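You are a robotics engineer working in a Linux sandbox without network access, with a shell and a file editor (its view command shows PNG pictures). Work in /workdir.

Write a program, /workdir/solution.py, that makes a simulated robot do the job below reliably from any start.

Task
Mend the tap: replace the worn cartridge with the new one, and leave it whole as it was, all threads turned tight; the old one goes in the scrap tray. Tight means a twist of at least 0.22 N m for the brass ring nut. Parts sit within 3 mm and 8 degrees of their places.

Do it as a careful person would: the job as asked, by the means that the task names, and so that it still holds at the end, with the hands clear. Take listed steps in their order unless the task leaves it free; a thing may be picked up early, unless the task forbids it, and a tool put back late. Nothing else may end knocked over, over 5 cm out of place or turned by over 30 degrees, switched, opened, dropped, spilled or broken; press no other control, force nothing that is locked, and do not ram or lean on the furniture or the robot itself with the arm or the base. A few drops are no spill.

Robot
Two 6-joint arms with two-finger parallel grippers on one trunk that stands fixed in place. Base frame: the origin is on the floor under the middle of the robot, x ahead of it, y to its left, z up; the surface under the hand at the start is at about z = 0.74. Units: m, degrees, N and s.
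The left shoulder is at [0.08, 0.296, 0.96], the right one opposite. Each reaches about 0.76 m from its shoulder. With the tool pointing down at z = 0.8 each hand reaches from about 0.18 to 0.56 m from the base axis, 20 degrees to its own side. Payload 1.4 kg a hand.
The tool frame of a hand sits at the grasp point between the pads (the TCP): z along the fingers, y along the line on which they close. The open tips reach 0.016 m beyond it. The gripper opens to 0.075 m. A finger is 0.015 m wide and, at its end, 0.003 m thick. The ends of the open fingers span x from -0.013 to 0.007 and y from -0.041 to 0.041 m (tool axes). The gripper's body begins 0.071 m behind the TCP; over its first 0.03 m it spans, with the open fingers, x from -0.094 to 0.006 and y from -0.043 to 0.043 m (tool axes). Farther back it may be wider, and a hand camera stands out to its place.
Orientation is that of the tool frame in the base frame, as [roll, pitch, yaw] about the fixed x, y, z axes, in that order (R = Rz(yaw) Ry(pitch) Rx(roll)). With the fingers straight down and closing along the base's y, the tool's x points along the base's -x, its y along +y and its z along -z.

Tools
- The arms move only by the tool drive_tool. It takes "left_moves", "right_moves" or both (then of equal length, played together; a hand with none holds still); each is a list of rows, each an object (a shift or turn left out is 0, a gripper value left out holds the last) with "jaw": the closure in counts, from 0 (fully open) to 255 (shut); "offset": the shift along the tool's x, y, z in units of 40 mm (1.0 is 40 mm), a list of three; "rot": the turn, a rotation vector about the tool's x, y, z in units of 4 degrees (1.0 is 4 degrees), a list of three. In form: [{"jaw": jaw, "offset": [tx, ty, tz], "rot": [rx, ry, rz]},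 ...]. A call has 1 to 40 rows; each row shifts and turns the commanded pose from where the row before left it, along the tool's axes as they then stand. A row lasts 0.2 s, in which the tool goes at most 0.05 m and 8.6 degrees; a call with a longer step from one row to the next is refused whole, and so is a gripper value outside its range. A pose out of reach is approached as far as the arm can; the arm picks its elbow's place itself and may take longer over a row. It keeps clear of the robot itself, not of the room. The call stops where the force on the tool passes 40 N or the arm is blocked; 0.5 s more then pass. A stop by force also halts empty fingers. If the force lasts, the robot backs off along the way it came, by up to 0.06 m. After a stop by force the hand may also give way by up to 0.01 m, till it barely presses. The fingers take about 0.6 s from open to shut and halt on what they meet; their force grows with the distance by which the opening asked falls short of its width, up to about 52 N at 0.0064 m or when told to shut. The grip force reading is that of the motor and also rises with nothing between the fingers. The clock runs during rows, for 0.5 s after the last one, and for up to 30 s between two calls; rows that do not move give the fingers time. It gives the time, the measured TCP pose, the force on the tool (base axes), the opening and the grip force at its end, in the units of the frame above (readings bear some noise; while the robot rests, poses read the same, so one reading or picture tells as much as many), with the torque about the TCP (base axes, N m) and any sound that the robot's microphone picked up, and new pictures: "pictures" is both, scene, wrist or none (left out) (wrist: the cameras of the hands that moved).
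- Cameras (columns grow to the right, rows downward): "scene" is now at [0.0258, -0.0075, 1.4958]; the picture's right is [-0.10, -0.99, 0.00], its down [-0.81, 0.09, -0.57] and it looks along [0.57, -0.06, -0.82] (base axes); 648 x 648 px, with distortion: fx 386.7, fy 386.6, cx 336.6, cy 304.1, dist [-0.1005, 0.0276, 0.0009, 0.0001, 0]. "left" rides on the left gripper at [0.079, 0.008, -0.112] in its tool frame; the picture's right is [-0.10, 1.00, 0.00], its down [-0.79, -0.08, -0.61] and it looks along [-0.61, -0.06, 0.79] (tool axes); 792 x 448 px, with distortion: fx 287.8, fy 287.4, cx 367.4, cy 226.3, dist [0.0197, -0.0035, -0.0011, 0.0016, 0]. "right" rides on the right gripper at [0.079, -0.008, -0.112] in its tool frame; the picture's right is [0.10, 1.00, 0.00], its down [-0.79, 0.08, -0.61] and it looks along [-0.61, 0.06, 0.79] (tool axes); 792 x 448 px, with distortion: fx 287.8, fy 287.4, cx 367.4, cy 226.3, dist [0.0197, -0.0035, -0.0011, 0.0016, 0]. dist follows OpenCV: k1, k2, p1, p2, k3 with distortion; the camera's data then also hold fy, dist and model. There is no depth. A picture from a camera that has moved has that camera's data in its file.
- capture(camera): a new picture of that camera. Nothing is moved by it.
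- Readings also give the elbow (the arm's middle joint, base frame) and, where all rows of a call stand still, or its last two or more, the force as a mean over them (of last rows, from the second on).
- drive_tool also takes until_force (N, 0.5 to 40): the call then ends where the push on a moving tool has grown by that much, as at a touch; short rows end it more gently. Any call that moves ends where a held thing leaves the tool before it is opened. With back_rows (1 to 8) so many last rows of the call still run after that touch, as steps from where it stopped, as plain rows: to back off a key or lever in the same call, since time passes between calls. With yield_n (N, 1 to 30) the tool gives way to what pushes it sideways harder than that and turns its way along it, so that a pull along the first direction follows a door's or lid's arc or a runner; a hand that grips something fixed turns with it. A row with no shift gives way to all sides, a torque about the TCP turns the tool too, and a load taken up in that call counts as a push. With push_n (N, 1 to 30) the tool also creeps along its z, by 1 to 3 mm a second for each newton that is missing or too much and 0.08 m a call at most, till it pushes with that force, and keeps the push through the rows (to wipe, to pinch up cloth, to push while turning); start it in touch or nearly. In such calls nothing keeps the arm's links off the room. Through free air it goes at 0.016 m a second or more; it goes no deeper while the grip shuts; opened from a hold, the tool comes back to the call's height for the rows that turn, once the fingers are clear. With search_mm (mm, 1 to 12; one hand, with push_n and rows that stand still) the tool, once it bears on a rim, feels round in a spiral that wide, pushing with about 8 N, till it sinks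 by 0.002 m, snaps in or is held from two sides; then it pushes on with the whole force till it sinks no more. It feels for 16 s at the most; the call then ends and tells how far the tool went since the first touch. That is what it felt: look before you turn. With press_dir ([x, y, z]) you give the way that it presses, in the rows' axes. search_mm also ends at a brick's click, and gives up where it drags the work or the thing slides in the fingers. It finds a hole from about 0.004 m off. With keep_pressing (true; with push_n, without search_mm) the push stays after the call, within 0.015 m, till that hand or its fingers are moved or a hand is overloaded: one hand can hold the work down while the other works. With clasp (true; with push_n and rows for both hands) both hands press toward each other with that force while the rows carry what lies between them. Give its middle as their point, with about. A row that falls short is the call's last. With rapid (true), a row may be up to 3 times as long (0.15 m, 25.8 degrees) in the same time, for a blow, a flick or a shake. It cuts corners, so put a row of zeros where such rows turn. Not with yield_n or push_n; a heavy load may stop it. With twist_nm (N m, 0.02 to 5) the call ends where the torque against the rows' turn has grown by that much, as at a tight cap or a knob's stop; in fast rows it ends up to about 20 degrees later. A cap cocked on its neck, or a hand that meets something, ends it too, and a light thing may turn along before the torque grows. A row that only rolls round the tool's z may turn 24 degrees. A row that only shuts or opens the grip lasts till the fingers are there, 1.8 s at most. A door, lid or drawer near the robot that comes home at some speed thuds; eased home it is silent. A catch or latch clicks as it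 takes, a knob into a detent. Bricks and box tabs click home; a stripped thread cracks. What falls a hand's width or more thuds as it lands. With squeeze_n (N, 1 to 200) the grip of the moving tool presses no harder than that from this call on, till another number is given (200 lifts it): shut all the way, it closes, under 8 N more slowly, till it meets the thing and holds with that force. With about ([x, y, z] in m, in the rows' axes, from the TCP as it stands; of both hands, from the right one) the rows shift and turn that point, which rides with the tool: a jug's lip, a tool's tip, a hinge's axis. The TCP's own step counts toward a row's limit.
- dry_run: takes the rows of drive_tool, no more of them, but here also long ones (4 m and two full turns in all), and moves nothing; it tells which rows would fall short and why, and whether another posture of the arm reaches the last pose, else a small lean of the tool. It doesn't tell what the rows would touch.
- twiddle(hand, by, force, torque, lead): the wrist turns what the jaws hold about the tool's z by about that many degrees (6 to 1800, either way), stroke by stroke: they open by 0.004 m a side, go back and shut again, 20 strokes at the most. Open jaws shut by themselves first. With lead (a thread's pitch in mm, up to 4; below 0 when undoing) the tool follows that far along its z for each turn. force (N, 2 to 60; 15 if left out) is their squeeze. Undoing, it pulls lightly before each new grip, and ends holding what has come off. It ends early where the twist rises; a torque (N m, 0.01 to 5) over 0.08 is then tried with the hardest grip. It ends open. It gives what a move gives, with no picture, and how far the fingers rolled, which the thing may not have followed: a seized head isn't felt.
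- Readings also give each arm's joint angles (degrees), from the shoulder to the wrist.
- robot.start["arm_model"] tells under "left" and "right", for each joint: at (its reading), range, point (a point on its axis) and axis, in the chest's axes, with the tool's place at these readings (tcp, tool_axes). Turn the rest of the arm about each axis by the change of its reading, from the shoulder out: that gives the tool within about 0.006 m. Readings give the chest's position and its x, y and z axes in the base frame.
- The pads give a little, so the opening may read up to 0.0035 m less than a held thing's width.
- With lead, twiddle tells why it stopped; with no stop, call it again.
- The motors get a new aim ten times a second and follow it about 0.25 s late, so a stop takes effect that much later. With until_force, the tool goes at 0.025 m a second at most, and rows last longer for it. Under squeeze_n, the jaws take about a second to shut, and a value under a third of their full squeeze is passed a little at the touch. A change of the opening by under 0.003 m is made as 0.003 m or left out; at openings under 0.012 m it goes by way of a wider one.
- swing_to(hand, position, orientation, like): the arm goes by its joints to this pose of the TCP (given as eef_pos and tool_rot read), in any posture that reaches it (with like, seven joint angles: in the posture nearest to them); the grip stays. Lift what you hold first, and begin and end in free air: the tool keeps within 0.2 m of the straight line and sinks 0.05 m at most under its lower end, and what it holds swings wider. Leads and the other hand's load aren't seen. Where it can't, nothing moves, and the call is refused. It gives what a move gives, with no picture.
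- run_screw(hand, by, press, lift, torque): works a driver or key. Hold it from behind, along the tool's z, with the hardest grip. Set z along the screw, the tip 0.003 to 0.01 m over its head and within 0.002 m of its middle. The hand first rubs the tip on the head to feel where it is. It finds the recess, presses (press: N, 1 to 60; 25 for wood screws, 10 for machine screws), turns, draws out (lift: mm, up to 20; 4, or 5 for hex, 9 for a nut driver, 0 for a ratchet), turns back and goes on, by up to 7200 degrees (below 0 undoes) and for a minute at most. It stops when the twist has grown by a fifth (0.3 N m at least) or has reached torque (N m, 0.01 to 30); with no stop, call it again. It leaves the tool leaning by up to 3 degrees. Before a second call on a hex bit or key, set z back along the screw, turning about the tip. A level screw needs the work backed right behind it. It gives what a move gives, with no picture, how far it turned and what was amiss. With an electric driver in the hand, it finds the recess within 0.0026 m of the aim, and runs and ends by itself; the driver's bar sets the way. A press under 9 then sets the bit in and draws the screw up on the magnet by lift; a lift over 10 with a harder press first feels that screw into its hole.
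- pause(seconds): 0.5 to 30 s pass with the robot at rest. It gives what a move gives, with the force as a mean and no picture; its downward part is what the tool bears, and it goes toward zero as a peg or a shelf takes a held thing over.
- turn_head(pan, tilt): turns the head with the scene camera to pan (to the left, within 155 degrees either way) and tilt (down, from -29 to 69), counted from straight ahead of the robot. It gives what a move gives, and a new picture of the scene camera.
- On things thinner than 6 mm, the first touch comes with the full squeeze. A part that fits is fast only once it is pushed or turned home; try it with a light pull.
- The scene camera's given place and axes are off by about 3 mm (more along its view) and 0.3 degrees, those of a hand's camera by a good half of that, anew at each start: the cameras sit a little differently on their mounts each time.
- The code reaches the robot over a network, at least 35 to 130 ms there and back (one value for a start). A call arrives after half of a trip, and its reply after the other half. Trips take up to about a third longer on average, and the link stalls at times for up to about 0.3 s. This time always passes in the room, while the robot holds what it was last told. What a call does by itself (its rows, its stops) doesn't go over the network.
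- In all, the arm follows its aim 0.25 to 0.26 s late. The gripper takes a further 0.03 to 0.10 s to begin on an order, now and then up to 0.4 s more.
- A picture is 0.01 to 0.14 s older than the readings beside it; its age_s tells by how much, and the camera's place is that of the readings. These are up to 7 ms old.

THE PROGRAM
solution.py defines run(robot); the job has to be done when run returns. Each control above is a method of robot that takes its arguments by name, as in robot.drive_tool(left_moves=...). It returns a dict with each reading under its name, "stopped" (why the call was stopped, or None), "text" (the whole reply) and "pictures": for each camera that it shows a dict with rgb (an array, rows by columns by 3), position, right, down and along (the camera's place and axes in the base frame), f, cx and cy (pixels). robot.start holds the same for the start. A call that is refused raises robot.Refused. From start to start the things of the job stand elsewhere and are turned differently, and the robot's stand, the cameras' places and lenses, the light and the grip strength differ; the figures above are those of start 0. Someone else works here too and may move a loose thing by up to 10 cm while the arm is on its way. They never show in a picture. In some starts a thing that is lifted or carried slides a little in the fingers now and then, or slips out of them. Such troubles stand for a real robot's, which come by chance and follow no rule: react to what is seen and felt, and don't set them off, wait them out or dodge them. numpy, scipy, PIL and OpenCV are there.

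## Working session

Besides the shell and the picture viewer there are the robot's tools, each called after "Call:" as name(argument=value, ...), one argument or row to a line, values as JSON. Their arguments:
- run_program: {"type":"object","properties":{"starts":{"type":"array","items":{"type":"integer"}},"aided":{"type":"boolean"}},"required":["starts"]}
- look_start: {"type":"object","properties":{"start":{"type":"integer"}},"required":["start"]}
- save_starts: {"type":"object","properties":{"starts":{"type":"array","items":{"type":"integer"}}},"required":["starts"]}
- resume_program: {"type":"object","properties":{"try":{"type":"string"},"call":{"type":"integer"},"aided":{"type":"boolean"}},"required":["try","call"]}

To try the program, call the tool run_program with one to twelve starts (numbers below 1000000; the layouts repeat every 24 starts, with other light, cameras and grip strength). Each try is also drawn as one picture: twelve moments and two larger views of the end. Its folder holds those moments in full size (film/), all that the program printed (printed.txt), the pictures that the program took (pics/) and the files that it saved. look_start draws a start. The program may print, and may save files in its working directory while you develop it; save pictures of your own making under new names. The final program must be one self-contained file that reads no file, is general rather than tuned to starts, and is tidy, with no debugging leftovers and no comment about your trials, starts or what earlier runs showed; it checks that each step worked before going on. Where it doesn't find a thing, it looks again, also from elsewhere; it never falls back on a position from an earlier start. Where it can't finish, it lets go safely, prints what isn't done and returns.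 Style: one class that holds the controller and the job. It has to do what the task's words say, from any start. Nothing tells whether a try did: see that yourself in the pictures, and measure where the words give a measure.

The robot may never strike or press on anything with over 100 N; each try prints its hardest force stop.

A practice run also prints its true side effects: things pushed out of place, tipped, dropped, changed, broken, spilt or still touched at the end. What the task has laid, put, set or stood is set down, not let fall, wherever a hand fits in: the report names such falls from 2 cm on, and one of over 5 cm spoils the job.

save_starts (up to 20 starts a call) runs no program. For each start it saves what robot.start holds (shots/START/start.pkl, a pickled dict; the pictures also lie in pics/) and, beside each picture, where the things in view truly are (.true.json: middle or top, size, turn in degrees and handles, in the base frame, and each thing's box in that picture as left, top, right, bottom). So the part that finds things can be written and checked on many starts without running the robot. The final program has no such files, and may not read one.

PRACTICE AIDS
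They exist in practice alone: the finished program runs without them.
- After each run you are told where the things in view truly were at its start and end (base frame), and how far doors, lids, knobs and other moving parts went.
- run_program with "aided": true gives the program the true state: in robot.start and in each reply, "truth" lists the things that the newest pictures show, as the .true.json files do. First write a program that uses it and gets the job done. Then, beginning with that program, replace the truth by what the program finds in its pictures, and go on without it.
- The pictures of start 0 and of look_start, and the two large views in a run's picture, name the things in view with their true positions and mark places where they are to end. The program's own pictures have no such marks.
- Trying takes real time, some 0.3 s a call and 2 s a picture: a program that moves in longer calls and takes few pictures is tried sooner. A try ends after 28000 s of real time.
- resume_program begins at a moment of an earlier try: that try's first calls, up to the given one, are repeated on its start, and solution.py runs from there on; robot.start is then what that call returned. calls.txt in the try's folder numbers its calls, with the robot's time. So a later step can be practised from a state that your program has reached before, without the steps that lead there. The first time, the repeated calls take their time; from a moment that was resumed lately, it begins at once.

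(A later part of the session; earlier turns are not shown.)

```bash
cd /workdir; sed -n 1,330p src/f_job.py
```

```text
    # ------------------------------------------------------------ picking and placing

    def seat(self, part):
        """Where a part's foot is on the tap, and the bearing of its lever arm or key there."""
        return self.tap.p + part.seat * UP, self.tap.yaw + (0 if part is self.lever else KEY_SLOT)

    def note_seated(self, part):
        part.p, part.yaw = self.seat(part)
        part.where = "tap"

    def tool_for(self, arm, foot, R):
        """The tool pose that gives the held part this pose."""
        axes = R @ arm.hold[1].T
        return foot - axes @ arm.hold[0], axes

    def grasp(self, arm, part):
        """Shut the fingers on a part at its noted pose, and check that they hold it."""
        self.send(arm, [], opening=0, rest=1)
        if abs(arm.opening - part.width) > 3.5 * MM:
            self.send(arm, [], opening=self.gape(part))
            if part.where == "tap" and self.height_over_seat(part) == np.inf:
                part.where = "lost"
            raise RuntimeError(f"the fingers missed the {part.name}")
        p, R = self.tool(arm)
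        arm.hold = arm.taken = R.T @ (part.p - p) * [1, 0, 1], R.T @ spin(Z, part.yaw)
        arm.part = part
        if part.where == "table":
            part.where, self.key_missed = "hand", []

    def release(self, arm, where):
        part = arm.part
        self.relax(arm)
        part.p, R = self.held_pose(arm)
        part.yaw, part.where, arm.part = bearing(R[:, X]), where, None
        self.send(arm, [], opening=self.gape(part))
        if where == "tap":
            self.note_seated(part)
        else:
            part.p[Z] = TABLE

    def lose(self, arm):
        part, arm.part = arm.part, None
        if part.where == "hand":
            part.p, part.where = np.r_[self.tool(arm)[0][:2], TABLE], "lost"
        raise RuntimeError(f"the {part.name} slipped out of the fingers")

    def find(self, arm, item):
        """Find a thing again: from where the hand is (then True is returned), from elsewhere, or by the head."""
        def seen(radius):
            view = self.snap(arm)
            if arm.part:
                self.sight_held(arm, view)
            if length(self.tool(arm)[0] - self.tap.p) < 0.22:
                self.sight_tap(arm, view)
            return self.sight_thing(view, item, item.p, radius, arm)

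        if seen(0.13):
            return True
        if (any(self.go_to_see(arm, item.p, 0.3, turn) and seen(0.22) for turn in (0, 60, -60, 100, -100))
                or any(self.sight_thing(view, item, self.tap.p, 0.8) for view in self.scene_views())):
            return False
        item.where = "lost"
        raise RuntimeError(f"the {item.name} is nowhere to be seen")

    def pick(self, arm, part, onward):
        """Take a part from the table; onward() gives the cost of each grip for what is to follow.

        Tells whether it was taken, which it isn't if, seen from near by, no grip suits.
        """
        def grip(height=0.0):
            return part.p + (part.grip + height) * UP - 1.5 * MM * R[:, X]

        hovered = None
        for _ in range(6):
            costs = self.pick_costs(arm, part) + onward()
            R = pointing(*self.cheapest(costs))
            if costs.min() > IMPOSSIBLE:
                return False
            if hovered and length(grip() - hovered[0]) < 0.025 and length(to_vector(R @ hovered[1].T)) < 30:
                break
            hovered = grip(), R
            self.travel(arm, self.reach(arm, grip(HOVER), R), self.gape(part))
            in_view = self.find(arm, part)
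        else:
            return False
        if not in_view:
            self.travel(arm, self.reach(arm, grip(HOVER), R))
        self.settle(arm, grip(part.bulk[:, 4].max() - part.grip + 0.025), R, 2.5 * MM)
        expected = part.p
        seen = self.sight_thing(self.snap(arm), part, part.p, 0, arm)
        if length(part.p - expected) > 0.01 or not (seen or self.distance(expected + 0.07 * UP, expected) < 0.04):
            self.rise(arm, part.grip + HOVER)
            raise RuntimeError(f"the {part.name} is no longer where it was")
        self.settle(arm, grip(), R, 1.5 * MM)
        self.sight_thing(self.snap(arm), part, part.p, 0, arm)
        self.settle(arm, grip(), R)
        self.grasp(arm, part)
        self.draw_away(arm)
        self.rise(arm, part.grip + HOVER)
        self.sight_held(arm, self.snap(arm))
        return True

    def draw_away(self, arm):
        """Where the held part stands close to something, shift it aside before it is lifted."""
        p, R = self.tool(arm)
        shifts = np.r_[[(0, 0, 4)], drum(10, 4)[::4]] * MM
        room = self.clearance(self.hand_points(arm, arm.opening), p + shifts, R)
        if room[0] < 6 * MM:
            self.glide(arm, p + shifts[np.argmax(room)], R)

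    def hold_costs(self, arm, foot, spare=None):
        """The cost of standing the held part at a place, for every heading; and the part's yaws there."""
        yaws = HEADINGS[:, 0] + 90 - bearing(arm.hold[1][Y])
        p, R = self.tool_for(arm, foot, spin(Z, yaws))
        return self.pose_costs(arm, arm.part, p, R, foot if spare is None else spare), yaws

    def set_down(self, arm, foot, yaw):
        """Lower the held part until what is beneath bears it, let go and lift the hand."""
        p, R = self.tool_for(arm, foot, spin(Z, yaw))
        self.settle(arm, p + 12 * MM * UP, R, 2 * MM, tries=3)
        if self.sink(arm, p - 20 * MM * UP, R):
            raise RuntimeError(f"nothing bears the {arm.part.name}")
        height = arm.part.grip + HOVER
        self.release(arm, "table")
        self.rise(arm, height)

    def is_bare(self, arm, spot):
        view = self.snap(arm)
        self.sight_held(arm, view)
        pixels = project(view, table_grid(spot, 0.04, 4 * MM))
        return sample(tone(view, "not table"), pixels).mean() < 0.06

    def park(self, arm, taker, facing=None):
        """Stand the held part on a free spot that suits the arm which will take it from there.

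        With facing, the part's key is to point that way from the taker's line of reach.
        """
        for _ in range(5):
            spots = self.spots[self.distance(self.spots) > 0.06]
            reach = {a.name: length((spots - a.base)[:, :2]) for a in self.arms}
            effort = (abs(reach[arm.name] - 0.36) + abs(reach[taker.name] - 0.36)
                      + 3 * np.maximum(0.10 - self.distance(spots), 0))
            if taker is arm:
                effort += 0.7 * length(spots - self.tap.p) + 0.5 * np.maximum(0.6 - np.max(list(reach.values()), 0), 0)
            choices = []
            for index in np.argsort(effort)[:90:6]:
                costs, yaws = self.hold_costs(arm, spots[index])
                if facing is not None:
                    costs = costs + 0.03 * np.maximum(abs(wrap(yaws - bearing(spots[index] - taker.base) - facing)) - 20, 0)
                choices.append((costs.min() + 5 * effort[index], index, yaws[costs.argmin()]))
            cost, index, yaw = min(choices)
            spot = spots[index]
            self.travel(arm, self.reach(arm, *self.tool_for(arm, spot + HOVER * UP, spin(Z, yaw))))
            if self.is_bare(arm, spot):
                return self.set_down(arm, spot, yaw)
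            self.spots = self.spots[length(self.spots - spot) > 0.05]
        raise RuntimeError(f"there is no free spot for the {arm.part.name}")

    def use(self, arm):
        """Get the other arm out of the way, and let this one learn its errors if it hasn't yet."""
        for other in self.arms:
            if other is not arm:
                self.go_home(other)
        if not arm.calibrated:
            self.calibrate(arm, 1)

    def fetch(self, part, takers, onward, facing=None):
        """Have one of these arms hold a part with a grip that suits onward(arm).

        Where none can, the part is first moved to a handier spot, by whichever arm gets at it.
        """
        for _ in range(5):
            best = lambda arm: (self.pick_costs(arm, part) + onward(arm)).min()
            taker = min(takers, key=best)
            if best(taker) < IMPOSSIBLE:
                self.use(taker)
                if self.pick(taker, part, lambda: onward(taker)):
                    return taker
                continue
            taker = min(takers, key=lambda arm: onward(arm).min())
            mover = min(self.arms, key=lambda arm: self.pick_costs(arm, part).min() + 2 * (arm is not taker))
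            self.use(mover)
            if self.pick(mover, part, lambda: self.turning_costs(mover, part, facing)):
                self.park(mover, taker, facing)
        raise RuntimeError(f"no grip suits the {part.name}")

    def turning_costs(self, arm, part, facing):
        """What each grip costs for standing a part down again with its key facing a given way."""
        if facing is None:
            return 0
        roll = abs(wrap(HEADINGS - part.yaw + facing))
        return 0.02 * np.maximum(roll - 70, 0) + 1.0 * (abs(np.sin(np.radians(HEADINGS - part.yaw))) > 0.8)

    # ------------------------------------------------------------ work on the tap

    def tap_costs(self, part):
        """What each grip costs for taking a part off the tap or putting it on, as it will point there."""
        foot, yaw = self.seat(part)
        costs = self.grip_costs(self.main, part, foot, lift=part.clear - part.seat)
        costs += IMPOSSIBLE * (TILTS > 35)
        turn = np.radians(HEADINGS - yaw)
        if part is self.lever:
            return costs + IMPOSSIBLE * ((abs(np.sin(turn)) > 0.6) | (np.cos(turn) < 0)) + abs(np.sin(turn))
        if part is self.new:
            return costs + IMPOSSIBLE * (np.cos(turn) > -0.7) + abs(np.sin(turn))
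        if part is self.nut:
            ahead = abs(wrap(HEADINGS[:, 0] - bearing(foot - self.main.base))) < 90
            return costs + self.grip_costs(self.main, part, foot, lift=6 * MM)[ahead].max(0)
        return costs

    def onward_to_tap(self, part):
        """The same costs, counted by the grip on the part as it stands on the table."""
        costs = self.tap_costs(part)
        if not part.period:
            return costs.min(0)
        return np.roll(costs, round(wrap(part.yaw - self.seat(part)[1]) / 10), axis=0)

    def go_over_tap(self, p, R, opening=None):
        """Travel to a pose from which the tap is worked on, and look."""
        arm = self.main
        self.travel(arm, self.reach(arm, p, R), opening)
        self.look(arm)

    def servo(self, p, R, tolerance=1 * MM):
        """Bring the open hand to a pose at the tap, checking by the plate."""
        for _ in range(3):
            self.settle(self.main, p, R, tolerance)
            if self.look(self.main) and length(self.tool(self.main)[0] - p) < 1.5 * tolerance:
                return
        if length(self.tool(self.main)[0] - p) > 5 * MM:
            raise RuntimeError("the hand can't be brought to the tap")

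    def pull_off(self, part):
        """Take hold of a push-fitted part and pull, harder and harder, till it comes off."""
        arm = self.main
        R = pointing(*self.cheapest(self.tap_costs(part)))
        p = part.p + part.grip * UP - 1.5 * MM * R[:, X]
        self.go_over_tap(self.tap.p + OVER_TAP * UP, R, self.gape(part))
        self.servo(p, R)
        self.grasp(arm, part)
        self.look(arm)
        for newtons in (8, 12, 15, 18, 21, 24, 27, 31, 35, 39):
            self.push(arm, -newtons)
            if self.tool(arm)[0][Z] > p[Z] + 12 * MM:
                return self.lift_clear(p, R)
        self.release(arm, "tap")
        raise RuntimeError(f"the {part.name} doesn't come off")

    def lift_clear(self, p, R):
        """Lift the held part, now free, off the tap; p and R are the tool's pose at the seat."""
        arm = self.main
        arm.part.where = "hand"
        self.relax(arm)
        self.glide(arm, p + (arm.part.clear - arm.part.seat + 8 * MM) * UP, R, stride=0.012)
        self.look(arm)

    def nut_pose(self, heading, tilt):
        R = pointing(heading, tilt)
        height = self.nut.seat + THREAD_PITCH * self.nut_undone / 360
        return self.tap.p + (height + self.nut.grip) * UP - 1.5 * MM * R[:, X], R

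    def wind(self, start, end, tilt, turn=7.8, **options):
        """Turn the hand about the tap's axis from one heading to another."""
        arm = self.main
        path = [arm.q] + [self.reach(arm, *self.nut_pose(heading, tilt)) for heading in np.linspace(start, end, 30)[1:]]
        self.follow(arm, self.paced(arm, np.array(path), 0.01, turn), free=not arm.part, **options)

    def heading(self, arm):
        """The hand's heading, counted within half a turn of the arm's swing."""
        return arm.q[0] + wrap(bearing(self.tool(arm)[1][:, Y]) - 90 - arm.q[0])

    def stroke_ends(self):
        swing = bearing(self.tap.p - self.main.base)
        return swing - 95, swing + 95

    def grip_nut(self, heading):
        """Take hold of the nut on its thread with the hand at this heading; returns the hand's tilt."""
        arm, nut = self.main, self.nut
        tilt = self.cheapest(self.tap_costs(nut))[1]
        p, R = self.nut_pose(heading, tilt)
        if length(self.tool(arm)[0] - p) > 0.015:
            self.go_over_tap(self.tap.p + OVER_TAP * UP, R, OPEN)
            self.settle(arm, p, R, 2 * MM)
        else:
            self.wind(self.heading(arm), heading, tilt)
        self.look(arm)
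        self.settle(arm, p, R, 1.5 * MM, tries=3)
        nut.p = self.tap.p + (p[Z] - TABLE - nut.grip) * UP
        self.grasp(arm, nut)
        return tilt

    def nut_lifts(self):
        """Pull lightly at the held nut and, if it is free of its thread, lift it off."""
        arm = self.main
        p, R = self.tool(arm)
        self.push(arm, -7)
        if self.tool(arm)[0][Z] < p[Z] + 4 * MM:
            return False
        self.nut_undone = THREAD_LENGTH
        self.lift_clear(p, R)
        return True

    def unscrew(self):
        """Undo the ring nut stroke by stroke, till a light pull lifts it."""
        arm = self.main
        low, high = self.stroke_ends()
        for _ in range(12):
            self.wind(low, high, self.grip_nut(low))
            self.nut_undone = min(self.nut_undone + self.heading(arm) - low, THREAD_LENGTH)
            if self.nut_undone > THREAD_LENGTH / 2 and self.nut_lifts():
                return
            self.release(arm, "tap")
        raise RuntimeError("the ring nut doesn't come off")

    def align(self, foot, R):
        """Bring the held part to a pose over the tap, by pictures of it and the plate together."""
        arm = self.main
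        for _ in range(4):
            self.settle(arm, *self.tool_for(arm, foot, R), 0.7 * MM, tries=4)
            seen = self.look(arm)
            error = difference(*self.held_pose(arm), foot, R)
            if seen and length(error[:3] * [1, 1, 0.3]) < 0.9 * MM:
                break
        if not seen:
            raise RuntimeError(f"the {arm.part.name} can't be seen in the fingers")
        if length(error[:2]) > 7 * MM or length(error[3:5]) > 4:
            raise RuntimeError(f"this grip doesn't bring the {arm.part.name} over the tap")

    def wiggle(self, place, R):
```

```bash
cd /workdir; sed -n 330,600p src/f_job.py; cat src/z_dbg.py; cat src/lib.py; cat src/lg; cat /tmp/t9.py
```

```text
    def wiggle(self, place, R):
        """Bear lightly on the held part, twist it to and fro, and lead it round a place in a spiral."""
        arm = self.main
        foot = np.r_[place[:2], self.held_pose(arm)[0][Z]]
        u = np.linspace(0, 1, 25)[1:]
        feet = foot + apply(spin(Z, 900 * u), np.outer(np.sin(np.pi * u), [2.5 * MM, 0, 0]))
        turns = spin(Z, (6 if arm.part.period else 10) * np.sin(6 * np.pi * u)) @ R
        self.follow(arm, [self.reach(arm, *self.tool_for(arm, *pose)) for pose in zip(feet, turns)], free=False, load=4)

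    def offer(self, part, depth):
        """Lower the held part onto the tap till its foot is at this height, feeling round if it stalls.

        Returns the tool's pose for the part on its seat.
        """
        arm = self.main
        foot, yaw = self.seat(part)
        if not part.period:
            costs, yaws = self.hold_costs(arm, foot + (part.clear - part.seat - 0.03) * UP)
            aside = abs(wrap(HEADINGS[:, 0] - self.stroke_ends()[1])) if part is self.nut else 0
            yaw = yaws[np.argmin(costs + 0.02 * aside)]
        self.go_over_tap(*self.tool_for(arm, self.tap.p + (part.clear + 0.015) * UP, spin(Z, yaw)))
        self.settle(arm, *self.tool_for(arm, self.tap.p + part.clear * UP, spin(Z, yaw)), 2 * MM)
        for ahead, aside, twist in OFFERS:
            place = self.tap.p + spin(Z, self.heading(arm)) @ [ahead * MM, aside * MM, 0]
            R = spin(Z, yaw + twist)
            self.align(place + (part.rim + 5 * MM) * UP, R)
            for wiggles in range(3):
                if wiggles:
                    self.wiggle(place, R)
                if self.sink(arm, *self.tool_for(arm, place + depth * UP, R)):
                    return self.tool_for(arm, place + part.seat * UP, R)
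            self.relax(arm)
        self.lift_clear(*self.tool_for(arm, foot, spin(Z, yaw)))
        raise RuntimeError(f"the {part.name} doesn't go on")

    def press(self):
        """Bear down harder and harder, till something snaps home."""
        arm = self.main
        for newtons in (10, 15, 19, 23, 27):
            if "snap" not in arm.heard:
                self.push(arm, newtons)

    def is_home(self, part):
        """The dome and the lever snap home; the cartridge, which doesn't, is judged by its height."""
        return "snap" in self.main.heard if part is not self.new else abs(self.height_over_seat(part)) < 4.5 * MM

    def push_on(self, part):
        """Fit the held part and press it down with the fingers that hold it."""
        arm = self.main
        arm.heard = ""
        p, R = self.offer(part, part.seat + 8 * MM)
        part.where = "tap"
        self.sink(arm, p, R)
        self.press()
        self.release(arm, "tap")

    def press_on_top(self, part):
        """Press a part that sits on the tap home with the fingertips."""
        arm = self.main
        R = pointing(*self.cheapest(self.tap_costs(part)))
        p = self.seat(part)[0] + part.crown * UP - R @ [1.5 * MM, 0, FINGERTIP]
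        self.rise(arm, OVER_TAP)
        self.go_over_tap(self.tap.p + OVER_TAP * UP, R, part.hole)
        self.servo(p + 15 * MM * UP, R)
        self.sink(arm, p - 5 * MM * UP, R)
        self.press()
        if "snap" not in arm.heard:
            self.send(arm, [], rest=15, push_n=30)
        self.relax(arm)
        self.rise(arm, OVER_TAP)
        self.send(arm, [], opening=self.gape(part))

    def tighten(self):
        """Turn the held nut on by small steps; tells whether it got tight."""
        arm = self.main
        for _ in range(12):
            self.send(arm, [arm.aim + [0, 0, 0, 0, 0, 1.2]], rest=2)
            if arm.wrench[5] > TIGHT:
                return True
        return False

    def turn_down(self, tilt):
        """Give the held nut one stroke down its thread; tells whether it got tight."""
        arm = self.main
        start = self.heading(arm)
        self.wind(start, self.stroke_ends()[0], tilt, 7.8 if self.nut_undone > 350 else 4.5, twist_nm=0.25)
        self.nut_undone = max(self.nut_undone - (start - self.heading(arm)), 0)
        return (arm.stopped or arm.wrench[5] > 0.2) and self.tighten()

    def start_nut(self):
        """Set the held ring nut on its thread and turn it till it has caught."""
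        arm, nut = self.main, self.nut
        for _ in range(3):
            self.nut_undone = THREAD_LENGTH
            p, R = self.offer(nut, nut.seat + 10 * MM)
            self.wiggle(self.tap.p, R @ arm.hold[1])
            self.sink(arm, p - 5 * MM * UP, R)
            nut.where = "tap"
            self.turn_down(tilt_of(R))
            if not self.nut_lifts():
                return self.release(arm, "tap")
        raise RuntimeError("the ring nut doesn't catch its thread")

    def screw_down(self):
        """Turn the ring nut down its thread till it is tight; tells whether it then sits on its seat."""
        for _ in range(14):
            tilt = self.grip_nut(self.stroke_ends()[1])
            tight = self.turn_down(tilt)
            self.release(self.main, "tap")
            if tight:
                return self.nut_undone < 0.4 * THREAD_LENGTH and abs(self.height_over_seat(self.nut)) < 3 * MM
        return False

    # ------------------------------------------------------------ the job

    def take_off(self, part):
        if part.where == "tap":
            self.unscrew() if part is self.nut else self.pull_off(part)
        if part.where == "hand" and part is not self.worn:
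            self.park(self.main, self.main)

    def scrap(self, part):
        """Stand a part in the tray, passing it to the other arm by way of the table if need be."""
        def spots():
            return self.tray.p + block((0, -0.022, 0.022), (0,), (self.tray.floor,)) @ spin(Z, self.tray.yaw).T

        def onward(arm):
            return np.min([self.grip_costs(arm, part, spot, spare=self.tray.p) for spot in spots()], axis=(0, 1))

        looked = False
        for _ in range(8):
            if part.where == "table" and covers(self.tray, part.p):
                return
            arm = next((arm for arm in self.arms if arm.part is part), None) or self.fetch(part, self.arms, onward)
            costs, yaws = map(np.array, zip(*(self.hold_costs(arm, spot, self.tray.p) for spot in spots())))
            best = np.unravel_index(np.argmin(costs + [[0], [0.3], [0.3]]), costs.shape)
            spot, yaw = spots()[best[0]], yaws[best]
            if costs[best] > IMPOSSIBLE:
                self.park(arm, min(self.arms, key=lambda arm: onward(arm).min()))
                looked = False
            elif looked and length((self.held_pose(arm)[0] - spot)[:2]) < 0.03:
                self.set_down(arm, spot, yaw)
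                self.find(arm, self.tray)
                self.find(arm, part)
                looked = False
            else:
                self.travel(arm, self.reach(arm, *self.tool_for(arm, spot + HOVER * UP, spin(Z, yaw))))
                self.find(arm, self.tray)
                looked = True
        raise RuntimeError("the hand doesn't get over the tray")

    def put_on(self, part):
        """Fit a part and make sure that it is home; one that isn't comes off again."""
        if part.where == "table":
            facing = {self.new.name: 180, self.lever.name: 0}.get(part.name)
            self.fetch(part, [self.main], lambda arm: self.onward_to_tap(part), facing)
        if part.where == "hand":
            self.start_nut() if part is self.nut else self.push_on(part)
        if part is self.nut:
            home = self.screw_down()
        elif not (home := self.is_home(part)):
            self.press_on_top(part)
            home = self.is_home(part)
        if not home:
            self.take_off(part)
            raise RuntimeError(f"the {part.name} didn't go home")
        self.rise(self.main, OVER_TAP)

    def let_go(self):
        """Empty the hands, safely, and lift them clear of the things."""
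        for arm in self.arms:
            if arm.part and arm.part.where == "tap":
                self.release(arm, "tap")
            if not arm.part:
                self.send(arm, [], opening=max(arm.opening, 58 * MM))
            self.rise(arm, OVER_TAP)
            if arm.part:
                self.park(arm, arm)

    def retrieve_all(self):
        for item in (self.tray, *self.parts):
            if item.where == "lost" or item.lying and not covers(self.tray, item.p):
                self.retrieve(item)

    def recover(self):
        self.let_go()
        self.retrieve_all()

    def retrieve(self, item):
        """Find a lost thing. Take it off the tap if it has fallen onto it; stand it up if it lies."""
        arm = min(self.arms, key=lambda arm: length(self.tool(arm)[0] - item.p))
        if item is not self.tray and length((item.p - self.tap.p)[:2]) < 0.04 and not item.lying:
            self.go_over_tap(self.tap.p + OVER_TAP * UP, pointing(*self.cheapest(self.tap_costs(item))), OPEN)
            height = self.height_over_seat(item)
            if height < np.inf:
                self.note_seated(item)
                item.p[Z] += height
                self.pull_off(item)
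                return self.park(self.main, self.main)
        self.find(arm, item)
        item.where = "table"
        if item.lying and not (item is self.worn and covers(self.tray, item.p)):
            self.stand_up(item)

    def stand_up(self, part):
        """Take a lying part steeply from its top end, and set it down so nearly upright that it drops onto its foot."""
        def onward(arm):
            return IMPOSSIBLE * ((TILTS < 45) | (np.cos(np.radians(HEADINGS - part.yaw)) > 0))

        arm = self.fetch(part, self.arms, onward, facing=180)
        middle, axes = arm.hold[0] + arm.hold[1] @ (part.waist * UP), arm.hold[1] @ spin(Y, 70)
        vars(part).update(part.stances[0])
        arm.hold = arm.taken = middle - axes @ (part.waist * UP), axes
        self.park(arm, self.main)

    def steps(self):
        """The job as a list of (name, method, arguments)."""
        steps = [("finding the things", self.survey), ("measuring the arm's errors", self.get_ready)]
        steps += [(f"taking the {part.name} off", self.take_off, part) for part in (self.lever, self.dome, self.nut, self.worn)]
        steps += [("scrapping the worn cartridge", self.scrap, self.worn)]
        steps += [(f"fitting the {part.name}", self.put_on, part) for part in (self.new, self.nut, self.dome, self.lever)]
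        return steps + [("getting the hands clear", self.withdraw)]

    def get_ready(self):
        if not self.calibrate(self.main, 3):
            raise RuntimeError("the tap doesn't show in the hand's camera")
        self.retrieve_all()

    def withdraw(self):
        for arm in self.arms:
            self.go_home(arm)

    def attempt(self, name, method, *arguments, remedy=None):
        """Do one step, again after each setback and its remedy; tells whether it got done."""
        for setbacks in range(PATIENCE):
            try:
                if setbacks and remedy:
                    remedy()
                method(*arguments)
                return True
            except (RuntimeError, self.robot.Refused) as error:
                print(f"Setback while {name}: {error}")
        return False

    def mend(self):
        steps = self.steps()
        while steps and self.attempt(*steps[0], remedy=self.recover):
            steps.pop(0)
        if steps:
            self.attempt("letting go", self.let_go)
            self.attempt("getting the hands clear", self.withdraw)
            print("Not done: " + "; ".join(step[0] for step in steps[:-1] or steps))
        else:
            print("The tap is mended.")


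def run(robot):
    TapMender(robot).mend()


# ======== development wrapper ========
import pickle, time, traceback, os, builtins, copy
np.set_printoptions(precision=1, suppress=True, linewidth=220)
_log = open('log.txt', 'w')
def log(*a):
    s=' '.join(map(str,a))
    import re
    s=re.sub(r' +',' ',s).replace('[ ','[').replace(' ]',']')
    _log.write('  '*D.depth+s+'\n'); _log.flush()
D = Record(depth=0, calls=0, t=0, truth=[], pics=0, looks=[], job=None, fits=[], moves=[])
class Proxy:
    def __init__(s, r): s.r=r; s.start=r.start
    def __getattr__(s, n):
        f=getattr(s.r,n)
        if not callable(f) or isinstance(f,type): return f
        def g(**k):
            o=f(**k); D.calls+=1; D.t=o.get('time_s',D.t)
            if o.get('pictures'): D.truth=o.get('truth',[]); D.pics+=1
            ex=[l for l in o['text'].split('\n') if l and not l.startswith(('time_s','left_','right_','chest','head','taken')) and 'stops so far' not in l and 'joints allow' not in l]
            if ex: log('!!',D.calls,[e[:150] for e in ex])
            if 'left the tool' in o['text']: log('SLIP',D.calls,[o[k] for k in ('left_eef_pos','right_eef_pos')])
            return o
        return g
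TN={'lever':'tap lever','dome':'chrome dome','ring nut':'brass ring nut','worn cartridge':'worn cartridge','new cartridge':'new cartridge','scrap tray':'scrap tray','tap':'chrome dome'}
def truth(item):
    L=[t for t in D.truth if t['name']==TN.get(item.name) and 'centre' in t]
    if not L: return None
    t=L[0]; p=np.array(t['centre']); yaw=t['yaw']; p[2]=t['foot_top_z'][0]
    if item.name=='lever': p=p-spin(Z,yaw)@[0.0325,0,0]
    if 'cartridge' in item.name: yaw-=90; p=p-spin(Z,yaw)@[0.001,0,0]
    if item.name=='tap': p[2]=TABLE
    return p,yaw,t.get('tilt')
def cmp(item,p,R):
    t=truth(item)
    if t is None: return ''
    off=getattr(D,'off',np.zeros(3))
    return f'ERR {(p-off-t[0])*1e3} yaw {wrap(bearing(R[:,0])-t[1]) if item.period else 0:.1f} tilt {np.degrees(np.arccos(min(R[2,2],1))):.1f}/{t[2]}'
def state(job,arm):
    p,R=job.tool(arm); o=job.tap.p if job.tap.p is not None else 0
    lead=np.degrees(job.jacobian(arm).T@-arm.wrench/STIFFNESS)
    return f'#{D.calls} t{D.t} {arm.name[0]} p{(p-o)*1e3} h{job.heading(arm):.0f} tl{-np.degrees(np.arcsin(R[2,0])):.1f},{np.degrees(np.arcsin(R[2,1])):.1f} w{arm.opening*1e3:.1f} F{arm.wrench[:3]} Tz{arm.wrench[5]:.2f} lead{arm.aim-arm.motor}'
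def nm(a): return a.name if isinstance(a,Record) and hasattr(a,'name') else (f'{a:.3g}' if isinstance(a,float) else '' if isinstance(a,(np.ndarray,Record)) or callable(a) or isinstance(a,list) else str(a))
_fit=fit
def fit(*a,**k):
    r=_fit(*a,**k); D.fits.append(r); return r
def hook(name,enter):
    f=getattr(TapMender,name)
    def g(self,*a,**k):
        head=name+'('+','.join(x for x in map(nm,a) if x)+')'
        if name in ('take_off','scrap','put_on','recover') and D.depth==0:
            pickle.dump(({k:v for k,v in self.__dict__.items() if k!='robot' and not callable(v)},getattr(D,'off',0)),open(f'state_{D.calls}.pkl','wb'))
        if enter: log('>',head,f'#{D.calls} t{D.t}'); D.depth+=1
        arm=next((x for x in a if isinstance(x,Record) and hasattr(x,'aim')),self.main)
        if name.startswith('sight_') and name!='sight_spout':
            D.fits=[]; item=a[1] if name=='sight_thing' else None
            if name=='sight_thing' and (len(a)<5 or a[4] is None): arm=None
            D.looks.append(dict(kind=name,pic=D.pics,arm=copy.deepcopy(arm),item=copy.deepcopy(item),tap=copy.deepcopy(self.tap),truth=D.truth,args=a[2:4] if item else None,off=getattr(D,'off',0)))
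        try: r=f(self,*a,**k)
        finally:
            if enter: D.depth-=1
        fs=[(x.hits,round(float(x.share),2)) for x in D.fits]
        if name=='sight_tap': log(head,'pic',D.pics,r,fs,'x',D.fits[-1].x*[1e3,1e3,1e3,1,1,1],'p',(self.tool(arm)[0]-self.tap.p)*1e3, *(['off',arm.errors[OFFSETS],'t',arm.errors[SHIFT]*1e3,'m',arm.errors[MOUNT]*[1e3,1e3,1e3,1,1,1]] if D.pics%10==0 or D.pics<6 else []))
        elif name=='sight_thing':
            it=a[1]
            if it.name=='tap' and r and truth(it): D.off=it.p-truth(it)[0]
            log(head,'pic',D.pics,r,fs,*([(it.p-self.tap.p)*1e3,f'{it.yaw:.0f}'+' LYING'*it.lying,cmp(it,it.p,spin(Z,it.yaw))] if r else []))
        elif name=='sight_held':
            D.held=arm if r else None
            log(head,'pic',D.pics,r,fs,'hold',arm.hold[0]*1e3,'x',D.fits[-1].x*[1e3,1e3,1e3,1,1,1],cmp(arm.part,*self.held_pose(arm)))
        elif name=='look':
            if arm.part: log(' held at',(self.held_pose(arm)[0]-self.tap.p)*1e3,cmp(arm.part,*self.held_pose(arm)))
        elif not enter: log(head,'' if r is None else f'{r*1e3:.1f} {fs}' if name=='height_over_seat' else r,state(self,arm))
        return r
    setattr(TapMender,name,g)
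for n in ('take_off','scrap','put_on','pick','park','offer','align','set_down','find','calibrate','recover','press_on_top','retrieve','stand_up'): hook(n,True)
for n in ('travel','settle','sink','push','grasp','release','wind','rise','sight_tap','sight_thing','sight_held','look','is_bare','tighten','wiggle','height_over_seat'): hook(n,False)
_send=TapMender.send
def send(self,arm,aims,*a,**k):
    q0=arm.motor; n=len(aims)
    try: _send(self,arm,aims,*a,**k)
    finally: D.moves.append((D.calls,arm.name,q0,arm.motor,arm.aim,arm.wrench,n,bool(arm.stopped),arm.part.name if arm.part else None))
TapMender.send=send
def print(*a):
    log('PRINT',*a); builtins.print(f'#{D.calls}',*a)
RESUME=None
def run(robot):
    if RESUME:
        job=TapMender.__new__(TapMender); job.__dict__,D.off=pickle.load(open(RESUME[0],'rb')); job.robot=Proxy(robot); D.calls=int(RESUME[0].split('_')[-1][:-4])
        job.robot.start=dict(pickle.load(open('/workdir/shots/%d/start.pkl'%RESUME[2],'rb')))
        fresh=TapMender(job.robot)
        for k,v in fresh.__dict__.items(): job.__dict__.setdefault(k,v)
        for a,b in zip([job.tap,job.tray,*job.parts],[fresh.tap,fresh.tray,*fresh.parts]): a.__dict__.update({k:v for k,v in b.__dict__.items() if k not in ('p','yaw','where')})
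        steps=job.steps; job.steps=lambda: steps()[2+RESUME[1]:]
        if len(RESUME)>3: job.recover()
    else: job=TapMender(Proxy(robot))
    try: job.mend()
    except Exception: log(traceback.format_exc()); print('FAILED',traceback.format_exc()[-300:])
    pickle.dump((D.looks,D.moves),open('looks.pkl','wb'))
import pickle, json, glob, time, os
for f in ('a_geom','b_shapes','c_vision'): exec(open(f'/workdir/src/{f}.py').read())
np.set_printoptions(precision=2,suppress=True,linewidth=200)
def loadpic(f):
    d=json.load(open(f+'.json')); d['rgb']=cv2.imread(f+'.png')[:,:,::-1].copy(); return d
def draw(view,items,crop=None,zoom=3,size=None,rot=False,label=''):
    """items: (shape,p,R)"""
    im=view.rgb.astype(np.uint8).copy(); H,W=im.shape[:2]
    edge=cv2.morphologyEx(view.open,cv2.MORPH_GRADIENT,np.ones((2,2),np.uint8))>0
    im[edge]=(im[edge]*0.5+np.array([128,0,128])*0.9).astype(np.uint8)
    if crop is None: x0,y0,x1,y1=0,0,W,H
    else:
        c,h=crop; x0,y0=int(c[0]-h),int(c[1]-h); x1,y1=x0+2*int(h),y0+2*int(h)
    if size: zoom=size/(x1-x0)
    M=np.array([[zoom,0,-(x0-0.5)*zoom-0.5],[0,zoom,-(y0-0.5)*zoom-0.5]])
    im=cv2.warpAffine(im,M,(int(round((x1-x0)*zoom)),int(round((y1-y0)*zoom))),flags=cv2.INTER_CUBIC)
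    f=lambda u: tuple(np.rint((M[:,:2]@u+M[:,2])*16).astype(int))
    for shape,p,R in items:
        for pc in outline(view,shape,p,R):
            off,ok=find_edges(view,pc,2)
            for u,n,o,k in zip(pc.pixels,pc.normals,off,ok):
                cv2.circle(im,f(u),20,(0,255,255) if k and abs(o)<1.2 else (255,60,60),-1,cv2.LINE_AA,4)
    if rot: im=im[::-1,::-1].copy()
    if label: cv2.putText(im,label,(3,12),0,0.42,(255,255,0),1)
    return im
def sheet(ims,cols,out='/tmp/m.png'):
    h=max(i.shape[0] for i in ims); w=max(i.shape[1] for i in ims)
    S=np.zeros((h*((len(ims)+cols-1)//cols),w*cols,3),np.uint8)
    for k,i in enumerate(ims): S[k//cols*h:k//cols*h+i.shape[0],k%cols*w:k%cols*w+i.shape[1]]=i
    cv2.imwrite(out,S[:,:,::-1])
def tr(o,name):
    L=[t for t in o['truth'] if name in t['name'] and ('centre' in t or 'top' in t)]
    return (np.array(L[0].get('centre',L[0].get('top'))),L[0]['yaw']) if L else None
exec(''.join(open(f'/workdir/src/{f}.py').read() for f in ('d_control','e_look','f_job')))
TN={'lever':'tap lever','dome':'chrome dome','ring nut':'brass ring nut','worn cartridge':'worn cartridge','new cartridge':'new cartridge','scrap tray':'scrap tray','tap':'chrome dome'}
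def truth_of(T,name):
    L=[t for t in T if t['name']==TN.get(name) and 'centre' in t]
    if not L: return None
    t=L[0]; p=np.array(t['centre']); yaw=t['yaw']; p[2]=t['foot_top_z'][0]
    if name=='lever': p=p-spin(Z,yaw)@[0.0325,0,0]
    if 'cartridge' in name: yaw-=90; p=p-spin(Z,yaw)@[0.001,0,0]
    return p,yaw,t.get('tilt')
def models():
    J=TapMender.__new__(TapMender)
    return {m.name:m for m in (tap_model(),tray_model(),lever_model(),dome_model(),nut_model(),cartridge_model("worn cartridge", "brown", keyed=False),cartridge_model("new cartridge", "blue", keyed=True))}
class Run:
    def __init__(s,d):
        s.d=glob.glob('/workdir/runs/'+d)[0]; s.looks,s.moves=pickle.load(open(s.d+'/looks.pkl','rb'))
        s.files=sorted((f[:-4] for f in glob.glob(s.d+'/pics/*.png') if not os.path.basename(f).startswith('000')),key=lambda f:int(os.path.basename(f).split('_')[0]))
    def look(s,pic,kind=None): return [l for l in s.looks if l['pic']==pic and (kind is None or l['kind']==kind)][0]
    def view(s,l):
        J=TapMender.__new__(TapMender); arm=l['arm']; pic=loadpic(s.files[l['pic']-1])
        v=make_view(pic,*J.camera(arm)); p,R=J.tool(arm)
        for pts in hand_solids(arm.opening): blank(v,p+pts@R.T)
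        return v
#!/bin/bash
# lg run [from-pattern] [n] 
sed 's/ lead\[.*//; s/ off \[.*//' /workdir/runs/$1/log.txt | sed -n "/${2:-.}/,\$p" | grep -Ev "${4:-^NOTHING}" | cut -c1-175 | head -${3:-1000}
exec(open('/workdir/src/lib.py').read())
import sys
ims=[]; M=models(); J=TapMender.__new__(TapMender)
for spec in sys.argv[1:]:
    d,k=spec.split(':'); k=int(k); r=Run(d)
    l=r.look(k); v=r.view(l); arm=l['arm']; it=M[(l['item'] or arm.part).name]
    if l['item']: p,R=l['item'].p,spin(Z,l['item'].yaw)
    else: p,R=J.held_pose(arm)
    res=fit(v,it.shape,p,R,np.diag([.003,.003,.003,.5,.5,3])**2,reaches=reaches_for(8)); p,R=nudged(p,R,res.x)
    off=0.025 if it.name=='lever' else 0
    c=project(v,p+it.waist*UP+off*R[:,0]); h=int(max(60,(3.4 if off else 1.6)*it.radius*v.focal[0]/length(p+it.waist*UP-v.p)))
    ims.append(draw(v,[(it.shape,p,R)],crop=(c,h),size=480,label=f'{spec} {res.hits} {res.share:.2f}'))
sheet(ims,3)
```

```bash
cd /workdir; src/lg 036_start51 "put_on(lever" 80; python3 /tmp/t9.py 036_start51:81 036_start51:82 036_start51:83
```

```text
> put_on(lever) #426 t626.5
  > pick(left,lever) #426 t626.5
    travel(left,0.065) #427 t630.8 l p[-90.7 53.8 96.7] h-0 tl35.2,-0.4 w64.9 F[-1. -0.3 2.] Tz-0.04
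    > find(left,lever) #427 t630.8
      sight_tap(left) pic 81 True [(77, 0.55)] x [-0.9 1.3 1.7 0.2 -0.1 -0.] p [-90.6 53.1 96.]
      sight_thing(lever,0.13,left) pic 81 True [(46, 0.55), (47, 0.56), (32, 0.45), (5, 0.42), (10, 0.27)] [-96.6 49.4 0.] -78 ERR [-0.9 -0.4 0.] yaw -0.5 tilt 0.0/0
    settle(left,0.0025) True #429 t632.7 l p[-97.1 49.3 58.1] h-0 tl34.9,-0.0 w64.9 F[-0.1 0.8 3.5] Tz-0.02
    sight_thing(lever,0,left) pic 82 False [(40, 0.48)]
    rise(left,0.095) #431 t633.9 l p[-98.7 48.3 94.2] h0 tl35.0,0.3 w64.9 F[0.3 0.2 -2.8] Tz-0.01
PRINT Setback while fitting the lever: the lever is no longer where it was
> recover() #431 t633.9
  rise(left,0.168) #433 t636.2 l p[-96.8 47.8 167.7] h0 tl35.2,0.4 w64.9 F[1.2 1.1 -2.8] Tz-0.04
  rise(right,0.168) #434 t637.0 r p[-450.5 -813. 255.2] h-94 tl7.5,-0.9 w57.9 F[0.6 0.5 -0.4] Tz-0.03
> put_on(lever) #434 t637.0
  > pick(left,lever) #434 t637.0
    travel(left,0.065) #435 t638.6 l p[-94.2 51.6 98.5] h0 tl35.0,0.2 w64.9 F[-0.6 -0.6 2.6] Tz0.00
    > find(left,lever) #435 t638.6
      sight_tap(left) pic 83 True [(74, 0.53)] x [-1. 0.2 0.4 0.1 -0. -0.1] p [-94.1 51.6 98.2]
      sight_thing(lever,0.13,left) pic 83 True [(46, 0.55), (46, 0.55), (28, 0.4), (5, 0.38), (10, 0.28)] [-96.5 49.4 0.] -78 ERR [-0.7 -0.3 0.] yaw -0.4 tilt 0.0/0
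    settle(left,0.0025) True #438 t641.5 l p[-95.2 50.4 61.] h-0 tl35.3,0.1 w64.9 F[3.7 -0.7 -2.1] Tz0.07
    sight_thing(lever,0,left) pic 84 False [(41, 0.49)]
    rise(left,0.095) #440 t642.5 l p[-93.8 50.7 96.9] h-0 tl35.8,0.2 w64.9 F[2.2 -0.3 -3.6] Tz0.03
PRINT Setback while fitting the lever: the lever is no longer where it was
> recover() #440 t642.5
  rise(left,0.168) #442 t644.8 l p[-92.9 50.6 167.9] h-0 tl36.0,0.2 w64.9 F[0.3 0. -3.1] Tz0.00
  rise(right,0.168) #443 t645.5 r p[-450.5 -813. 255.2] h-94 tl7.5,-0.9 w57.9 F[-0.5 0.3 0.6] Tz0.01
> put_on(lever) #443 t645.5
  > pick(left,lever) #443 t645.5
    travel(left,0.065) #444 t647.2 l p[-96. 50.7 94.] h0 tl34.5,0.1 w64.9 F[0.1 0.7 2.1] Tz-0.01
    > find(left,lever) #444 t647.2
      sight_tap(left) pic 85 True [(78, 0.56)] x [-0.6 0.6 0.4 0.1 -0.1 0.1] p [-95.9 50.5 94.1]
      sight_thing(lever,0.13,left) pic 85 False [(43, 0.52), (43, 0.52), (28, 0.39), (4, 0.29), (8, 0.22)]
      travel(left) #446 t650.0 l p[-118.1 40.6 169.8] h-0 tl-0.3,0.3 w64.9 F[-4.6 1.1 -1.] Tz-0.03
      sight_tap(left) pic 86 True [(81, 0.84)] x [-2.8 -0.7 0.2 -0.1 0.3 0.1] p [-116.6 40.9 169.2]
      sight_thing(lever,0.22,left) pic 86 True [(38, 0.73), (11, 0.37), (38, 0.73), (6, 0.38), (14, 0.27)] [-95.9 49.5 0.] -79 ERR [-0.2 -0.3 0.] yaw -1.1 tilt 0.0/0
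    travel(left) #448 t652.4 l p[-91.4 49.1 99.8] h-0 tl35.6,-0.3 w64.9 F[2.8 -0.2 1.2] Tz0.05
    settle(left,0.0025) True #451 t655.1 l p[-94.2 48.9 59.7] h-0 tl35.1,0.1 w64.9 F[0.2 0.7 -2.1] Tz0.00
    sight_thing(lever,0,left) pic 87 False [(42, 0.5)]
    rise(left,0.095) #453 t656.1 l p[-92.1 47.8 97.1] h-0 tl35.5,0.1 w64.9 F[0.4 0.1 -3.3] Tz0.01
PRINT Setback while fitting the lever: the lever is no longer where it was
> recover() #453 t656.1
  rise(left,0.168) #455 t658.4 l p[-90.8 47.6 168.5] h-0 tl35.9,0.1 w64.9 F[0.1 -1.1 -3.2] Tz0.00
  rise(right,0.168) #456 t659.2 r p[-450.5 -813. 255.2] h-94 tl7.5,-0.9 w57.9 F[0.5 -0.2 0.1] Tz0.01
> put_on(lever) #456 t659.2
  > pick(left,lever) #456 t659.2
    travel(left,0.065) #457 t660.8 l p[-94.9 51.4 98.5] h0 tl34.9,0.2 w64.9 F[-0.2 -1.1 2.9] Tz-0.04
    > find(left,lever) #457 t660.8
      sight_tap(left) pic 88 True [(78, 0.56)] x [0.1 1. 0.8 0.1 -0.1 0.1] p [-95.2 50.9 98.4]
      sight_thing(lever,0.13,left) pic 88 True [(45, 0.56), (45, 0.56), (25, 0.37), (5, 0.42), (10, 0.28)] [-96. 49.6 0.] -79 ERR [-0.2 -0.2 0.] yaw -1.3 tilt 0.0/0
    settle(left,0.0025) True #459 t662.9 l p[-94.8 48.1 56.7] h0 tl34.8,-0.2 w64.9 F[-1.5 1.2 2.5] Tz-0.05
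    sight_thing(lever,0,left) pic 89 False [(43, 0.5)]
    rise(left,0.095) #461 t664.1 l p[-94.6 47.5 95.3] h0 tl35.0,-0.2 w64.9 F[0.7 0.9 -1.9] Tz-0.02
PRINT Setback while fitting the lever: the lever is no longer where it was
> recover() #461 t664.1
  rise(left,0.168) #463 t666.4 l p[-94.9 46.8 167.7] h-0 tl35.1,-0.2 w64.9 F[-0.6 1.7 -2.4] Tz-0.04
  rise(right,0.168) #464 t667.1 r p[-450.5 -813. 255.2] h-94 tl7.5,-0.9 w57.9 F[0.8 -0.1 -0.3] Tz0.01
> put_on(lever) #464 t667.1
  > pick(left,lever) #464 t667.1
    travel(left,0.065) #465 t668.8 l p[-94.8 49.3 94.2] h-0 tl34.8,0.0 w64.9 F[-0.3 -1.5 2.2] Tz0.04
    > find(left,lever) #465 t668.8
      sight_tap(left) pic 90 True [(78, 0.56)] x [-0.1 0.5 0.5 0.2 -0. -0.2] p [-95.3 49.2 93.9]
      sight_thing(lever,0.13,left) pic 90 True [(48, 0.58), (47, 0.57), (24, 0.35), (11, 0.39), (8, 0.25)] [-96.7 49.4 0.] -78 ERR [-1. -0.4 0.] yaw -0.2 tilt 0.0/0
    settle(left,0.0025) True #467 t670.7 l p[-94.1 51. 59.2] h0 tl34.9,0.4 w64.9 F[-0.5 0.4 2.4] Tz-0.05
    sight_thing(lever,0,left) pic 91 False [(42, 0.49)]
    rise(left,0.095) #469 t672.0 l p[-96.5 51. 96.] h0 tl35.2,0.4 w64.9 F[-0.4 -0.3 -2.1] Tz-0.02
PRINT Setback while fitting the lever: the lever is no longer where it was
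> recover() #469 t672.0
  rise(left,0.168) #471 t674.3 l p[-96.8 51.2 168.6] h0 tl35.5,0.5 w64.9 F[0.7 -0.6 -2.4] Tz-0.03
  rise(right,0.168) #472 t675.0 r p[-450.5 -813. 255.2] h-94 tl7.5,-0.9 w57.9 F[0. 0. 1.] Tz0.00
> put_on(lever) #472 t675.0
  > pick(left,lever) #472 t675.0
    travel(left,0.065) #473 t676.7 l p[-93.7 49.2 96.6] h0 tl34.9,-0.1 w64.9 F[0.6 0.3 2.] Tz0.00
    > find(left,lever) #473 t676.7
      sight_tap(left) pic 92 True [(75, 0.54)] x [0. -0.3 0.4 0. -0.1 -0.1] p [-93.8 49.5 96.5]
      sight_thing(lever,0.13,left) pic 92 False [(43, 0.52), (43, 0.52), (31, 0.46), (4, 0.33), (10, 0.27)]
      travel(left) #475 t679.5 l p[-118.1 39.7 169.1] h-0 tl-0.5,0.0 w64.9 F[-4.3 0.5 0.1] Tz-0.01
      sight_tap(left) pic 93 True [(77, 0.79)] x [-2.7 -0.2 -0.3 -0.1 0.3 0.] p [-116.5 40. 168.7]
      sight_thing(lever,0.22,left) pic 93 True [(39, 0.75), (38, 0.73), (8, 0.27), (8, 0.47), (18, 0.35)] [-96.1 49.5 0.] -78 ERR [-0.4 -0.3 0.] yaw -0.4 tilt 0.0/0
    travel(left) #477 t681.9 l p[-90.8 48.4 101.4] h-0 tl35.6,-0.2 w64.9 F[2.8 -1.1 -0.4] Tz0.04
    settle(left,0.0025) True #478 t683.1 l p[-95. 50.6 55.9] h0 tl34.9,0.3 w64.9 F[-1.8 0.2 2.] Tz-0.02Traceback (most recent call last):
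  File "/tmp/t9.py", line 6, in <module>
    l=r.look(k); v=r.view(l); arm=l['arm']; it=M[(l['item'] or arm.part).name]
                                                 ^^^^^^^^^^^^^^^^^^^^^^^^^^^^
AttributeError: 'NoneType' object has no attribute 'name'
```

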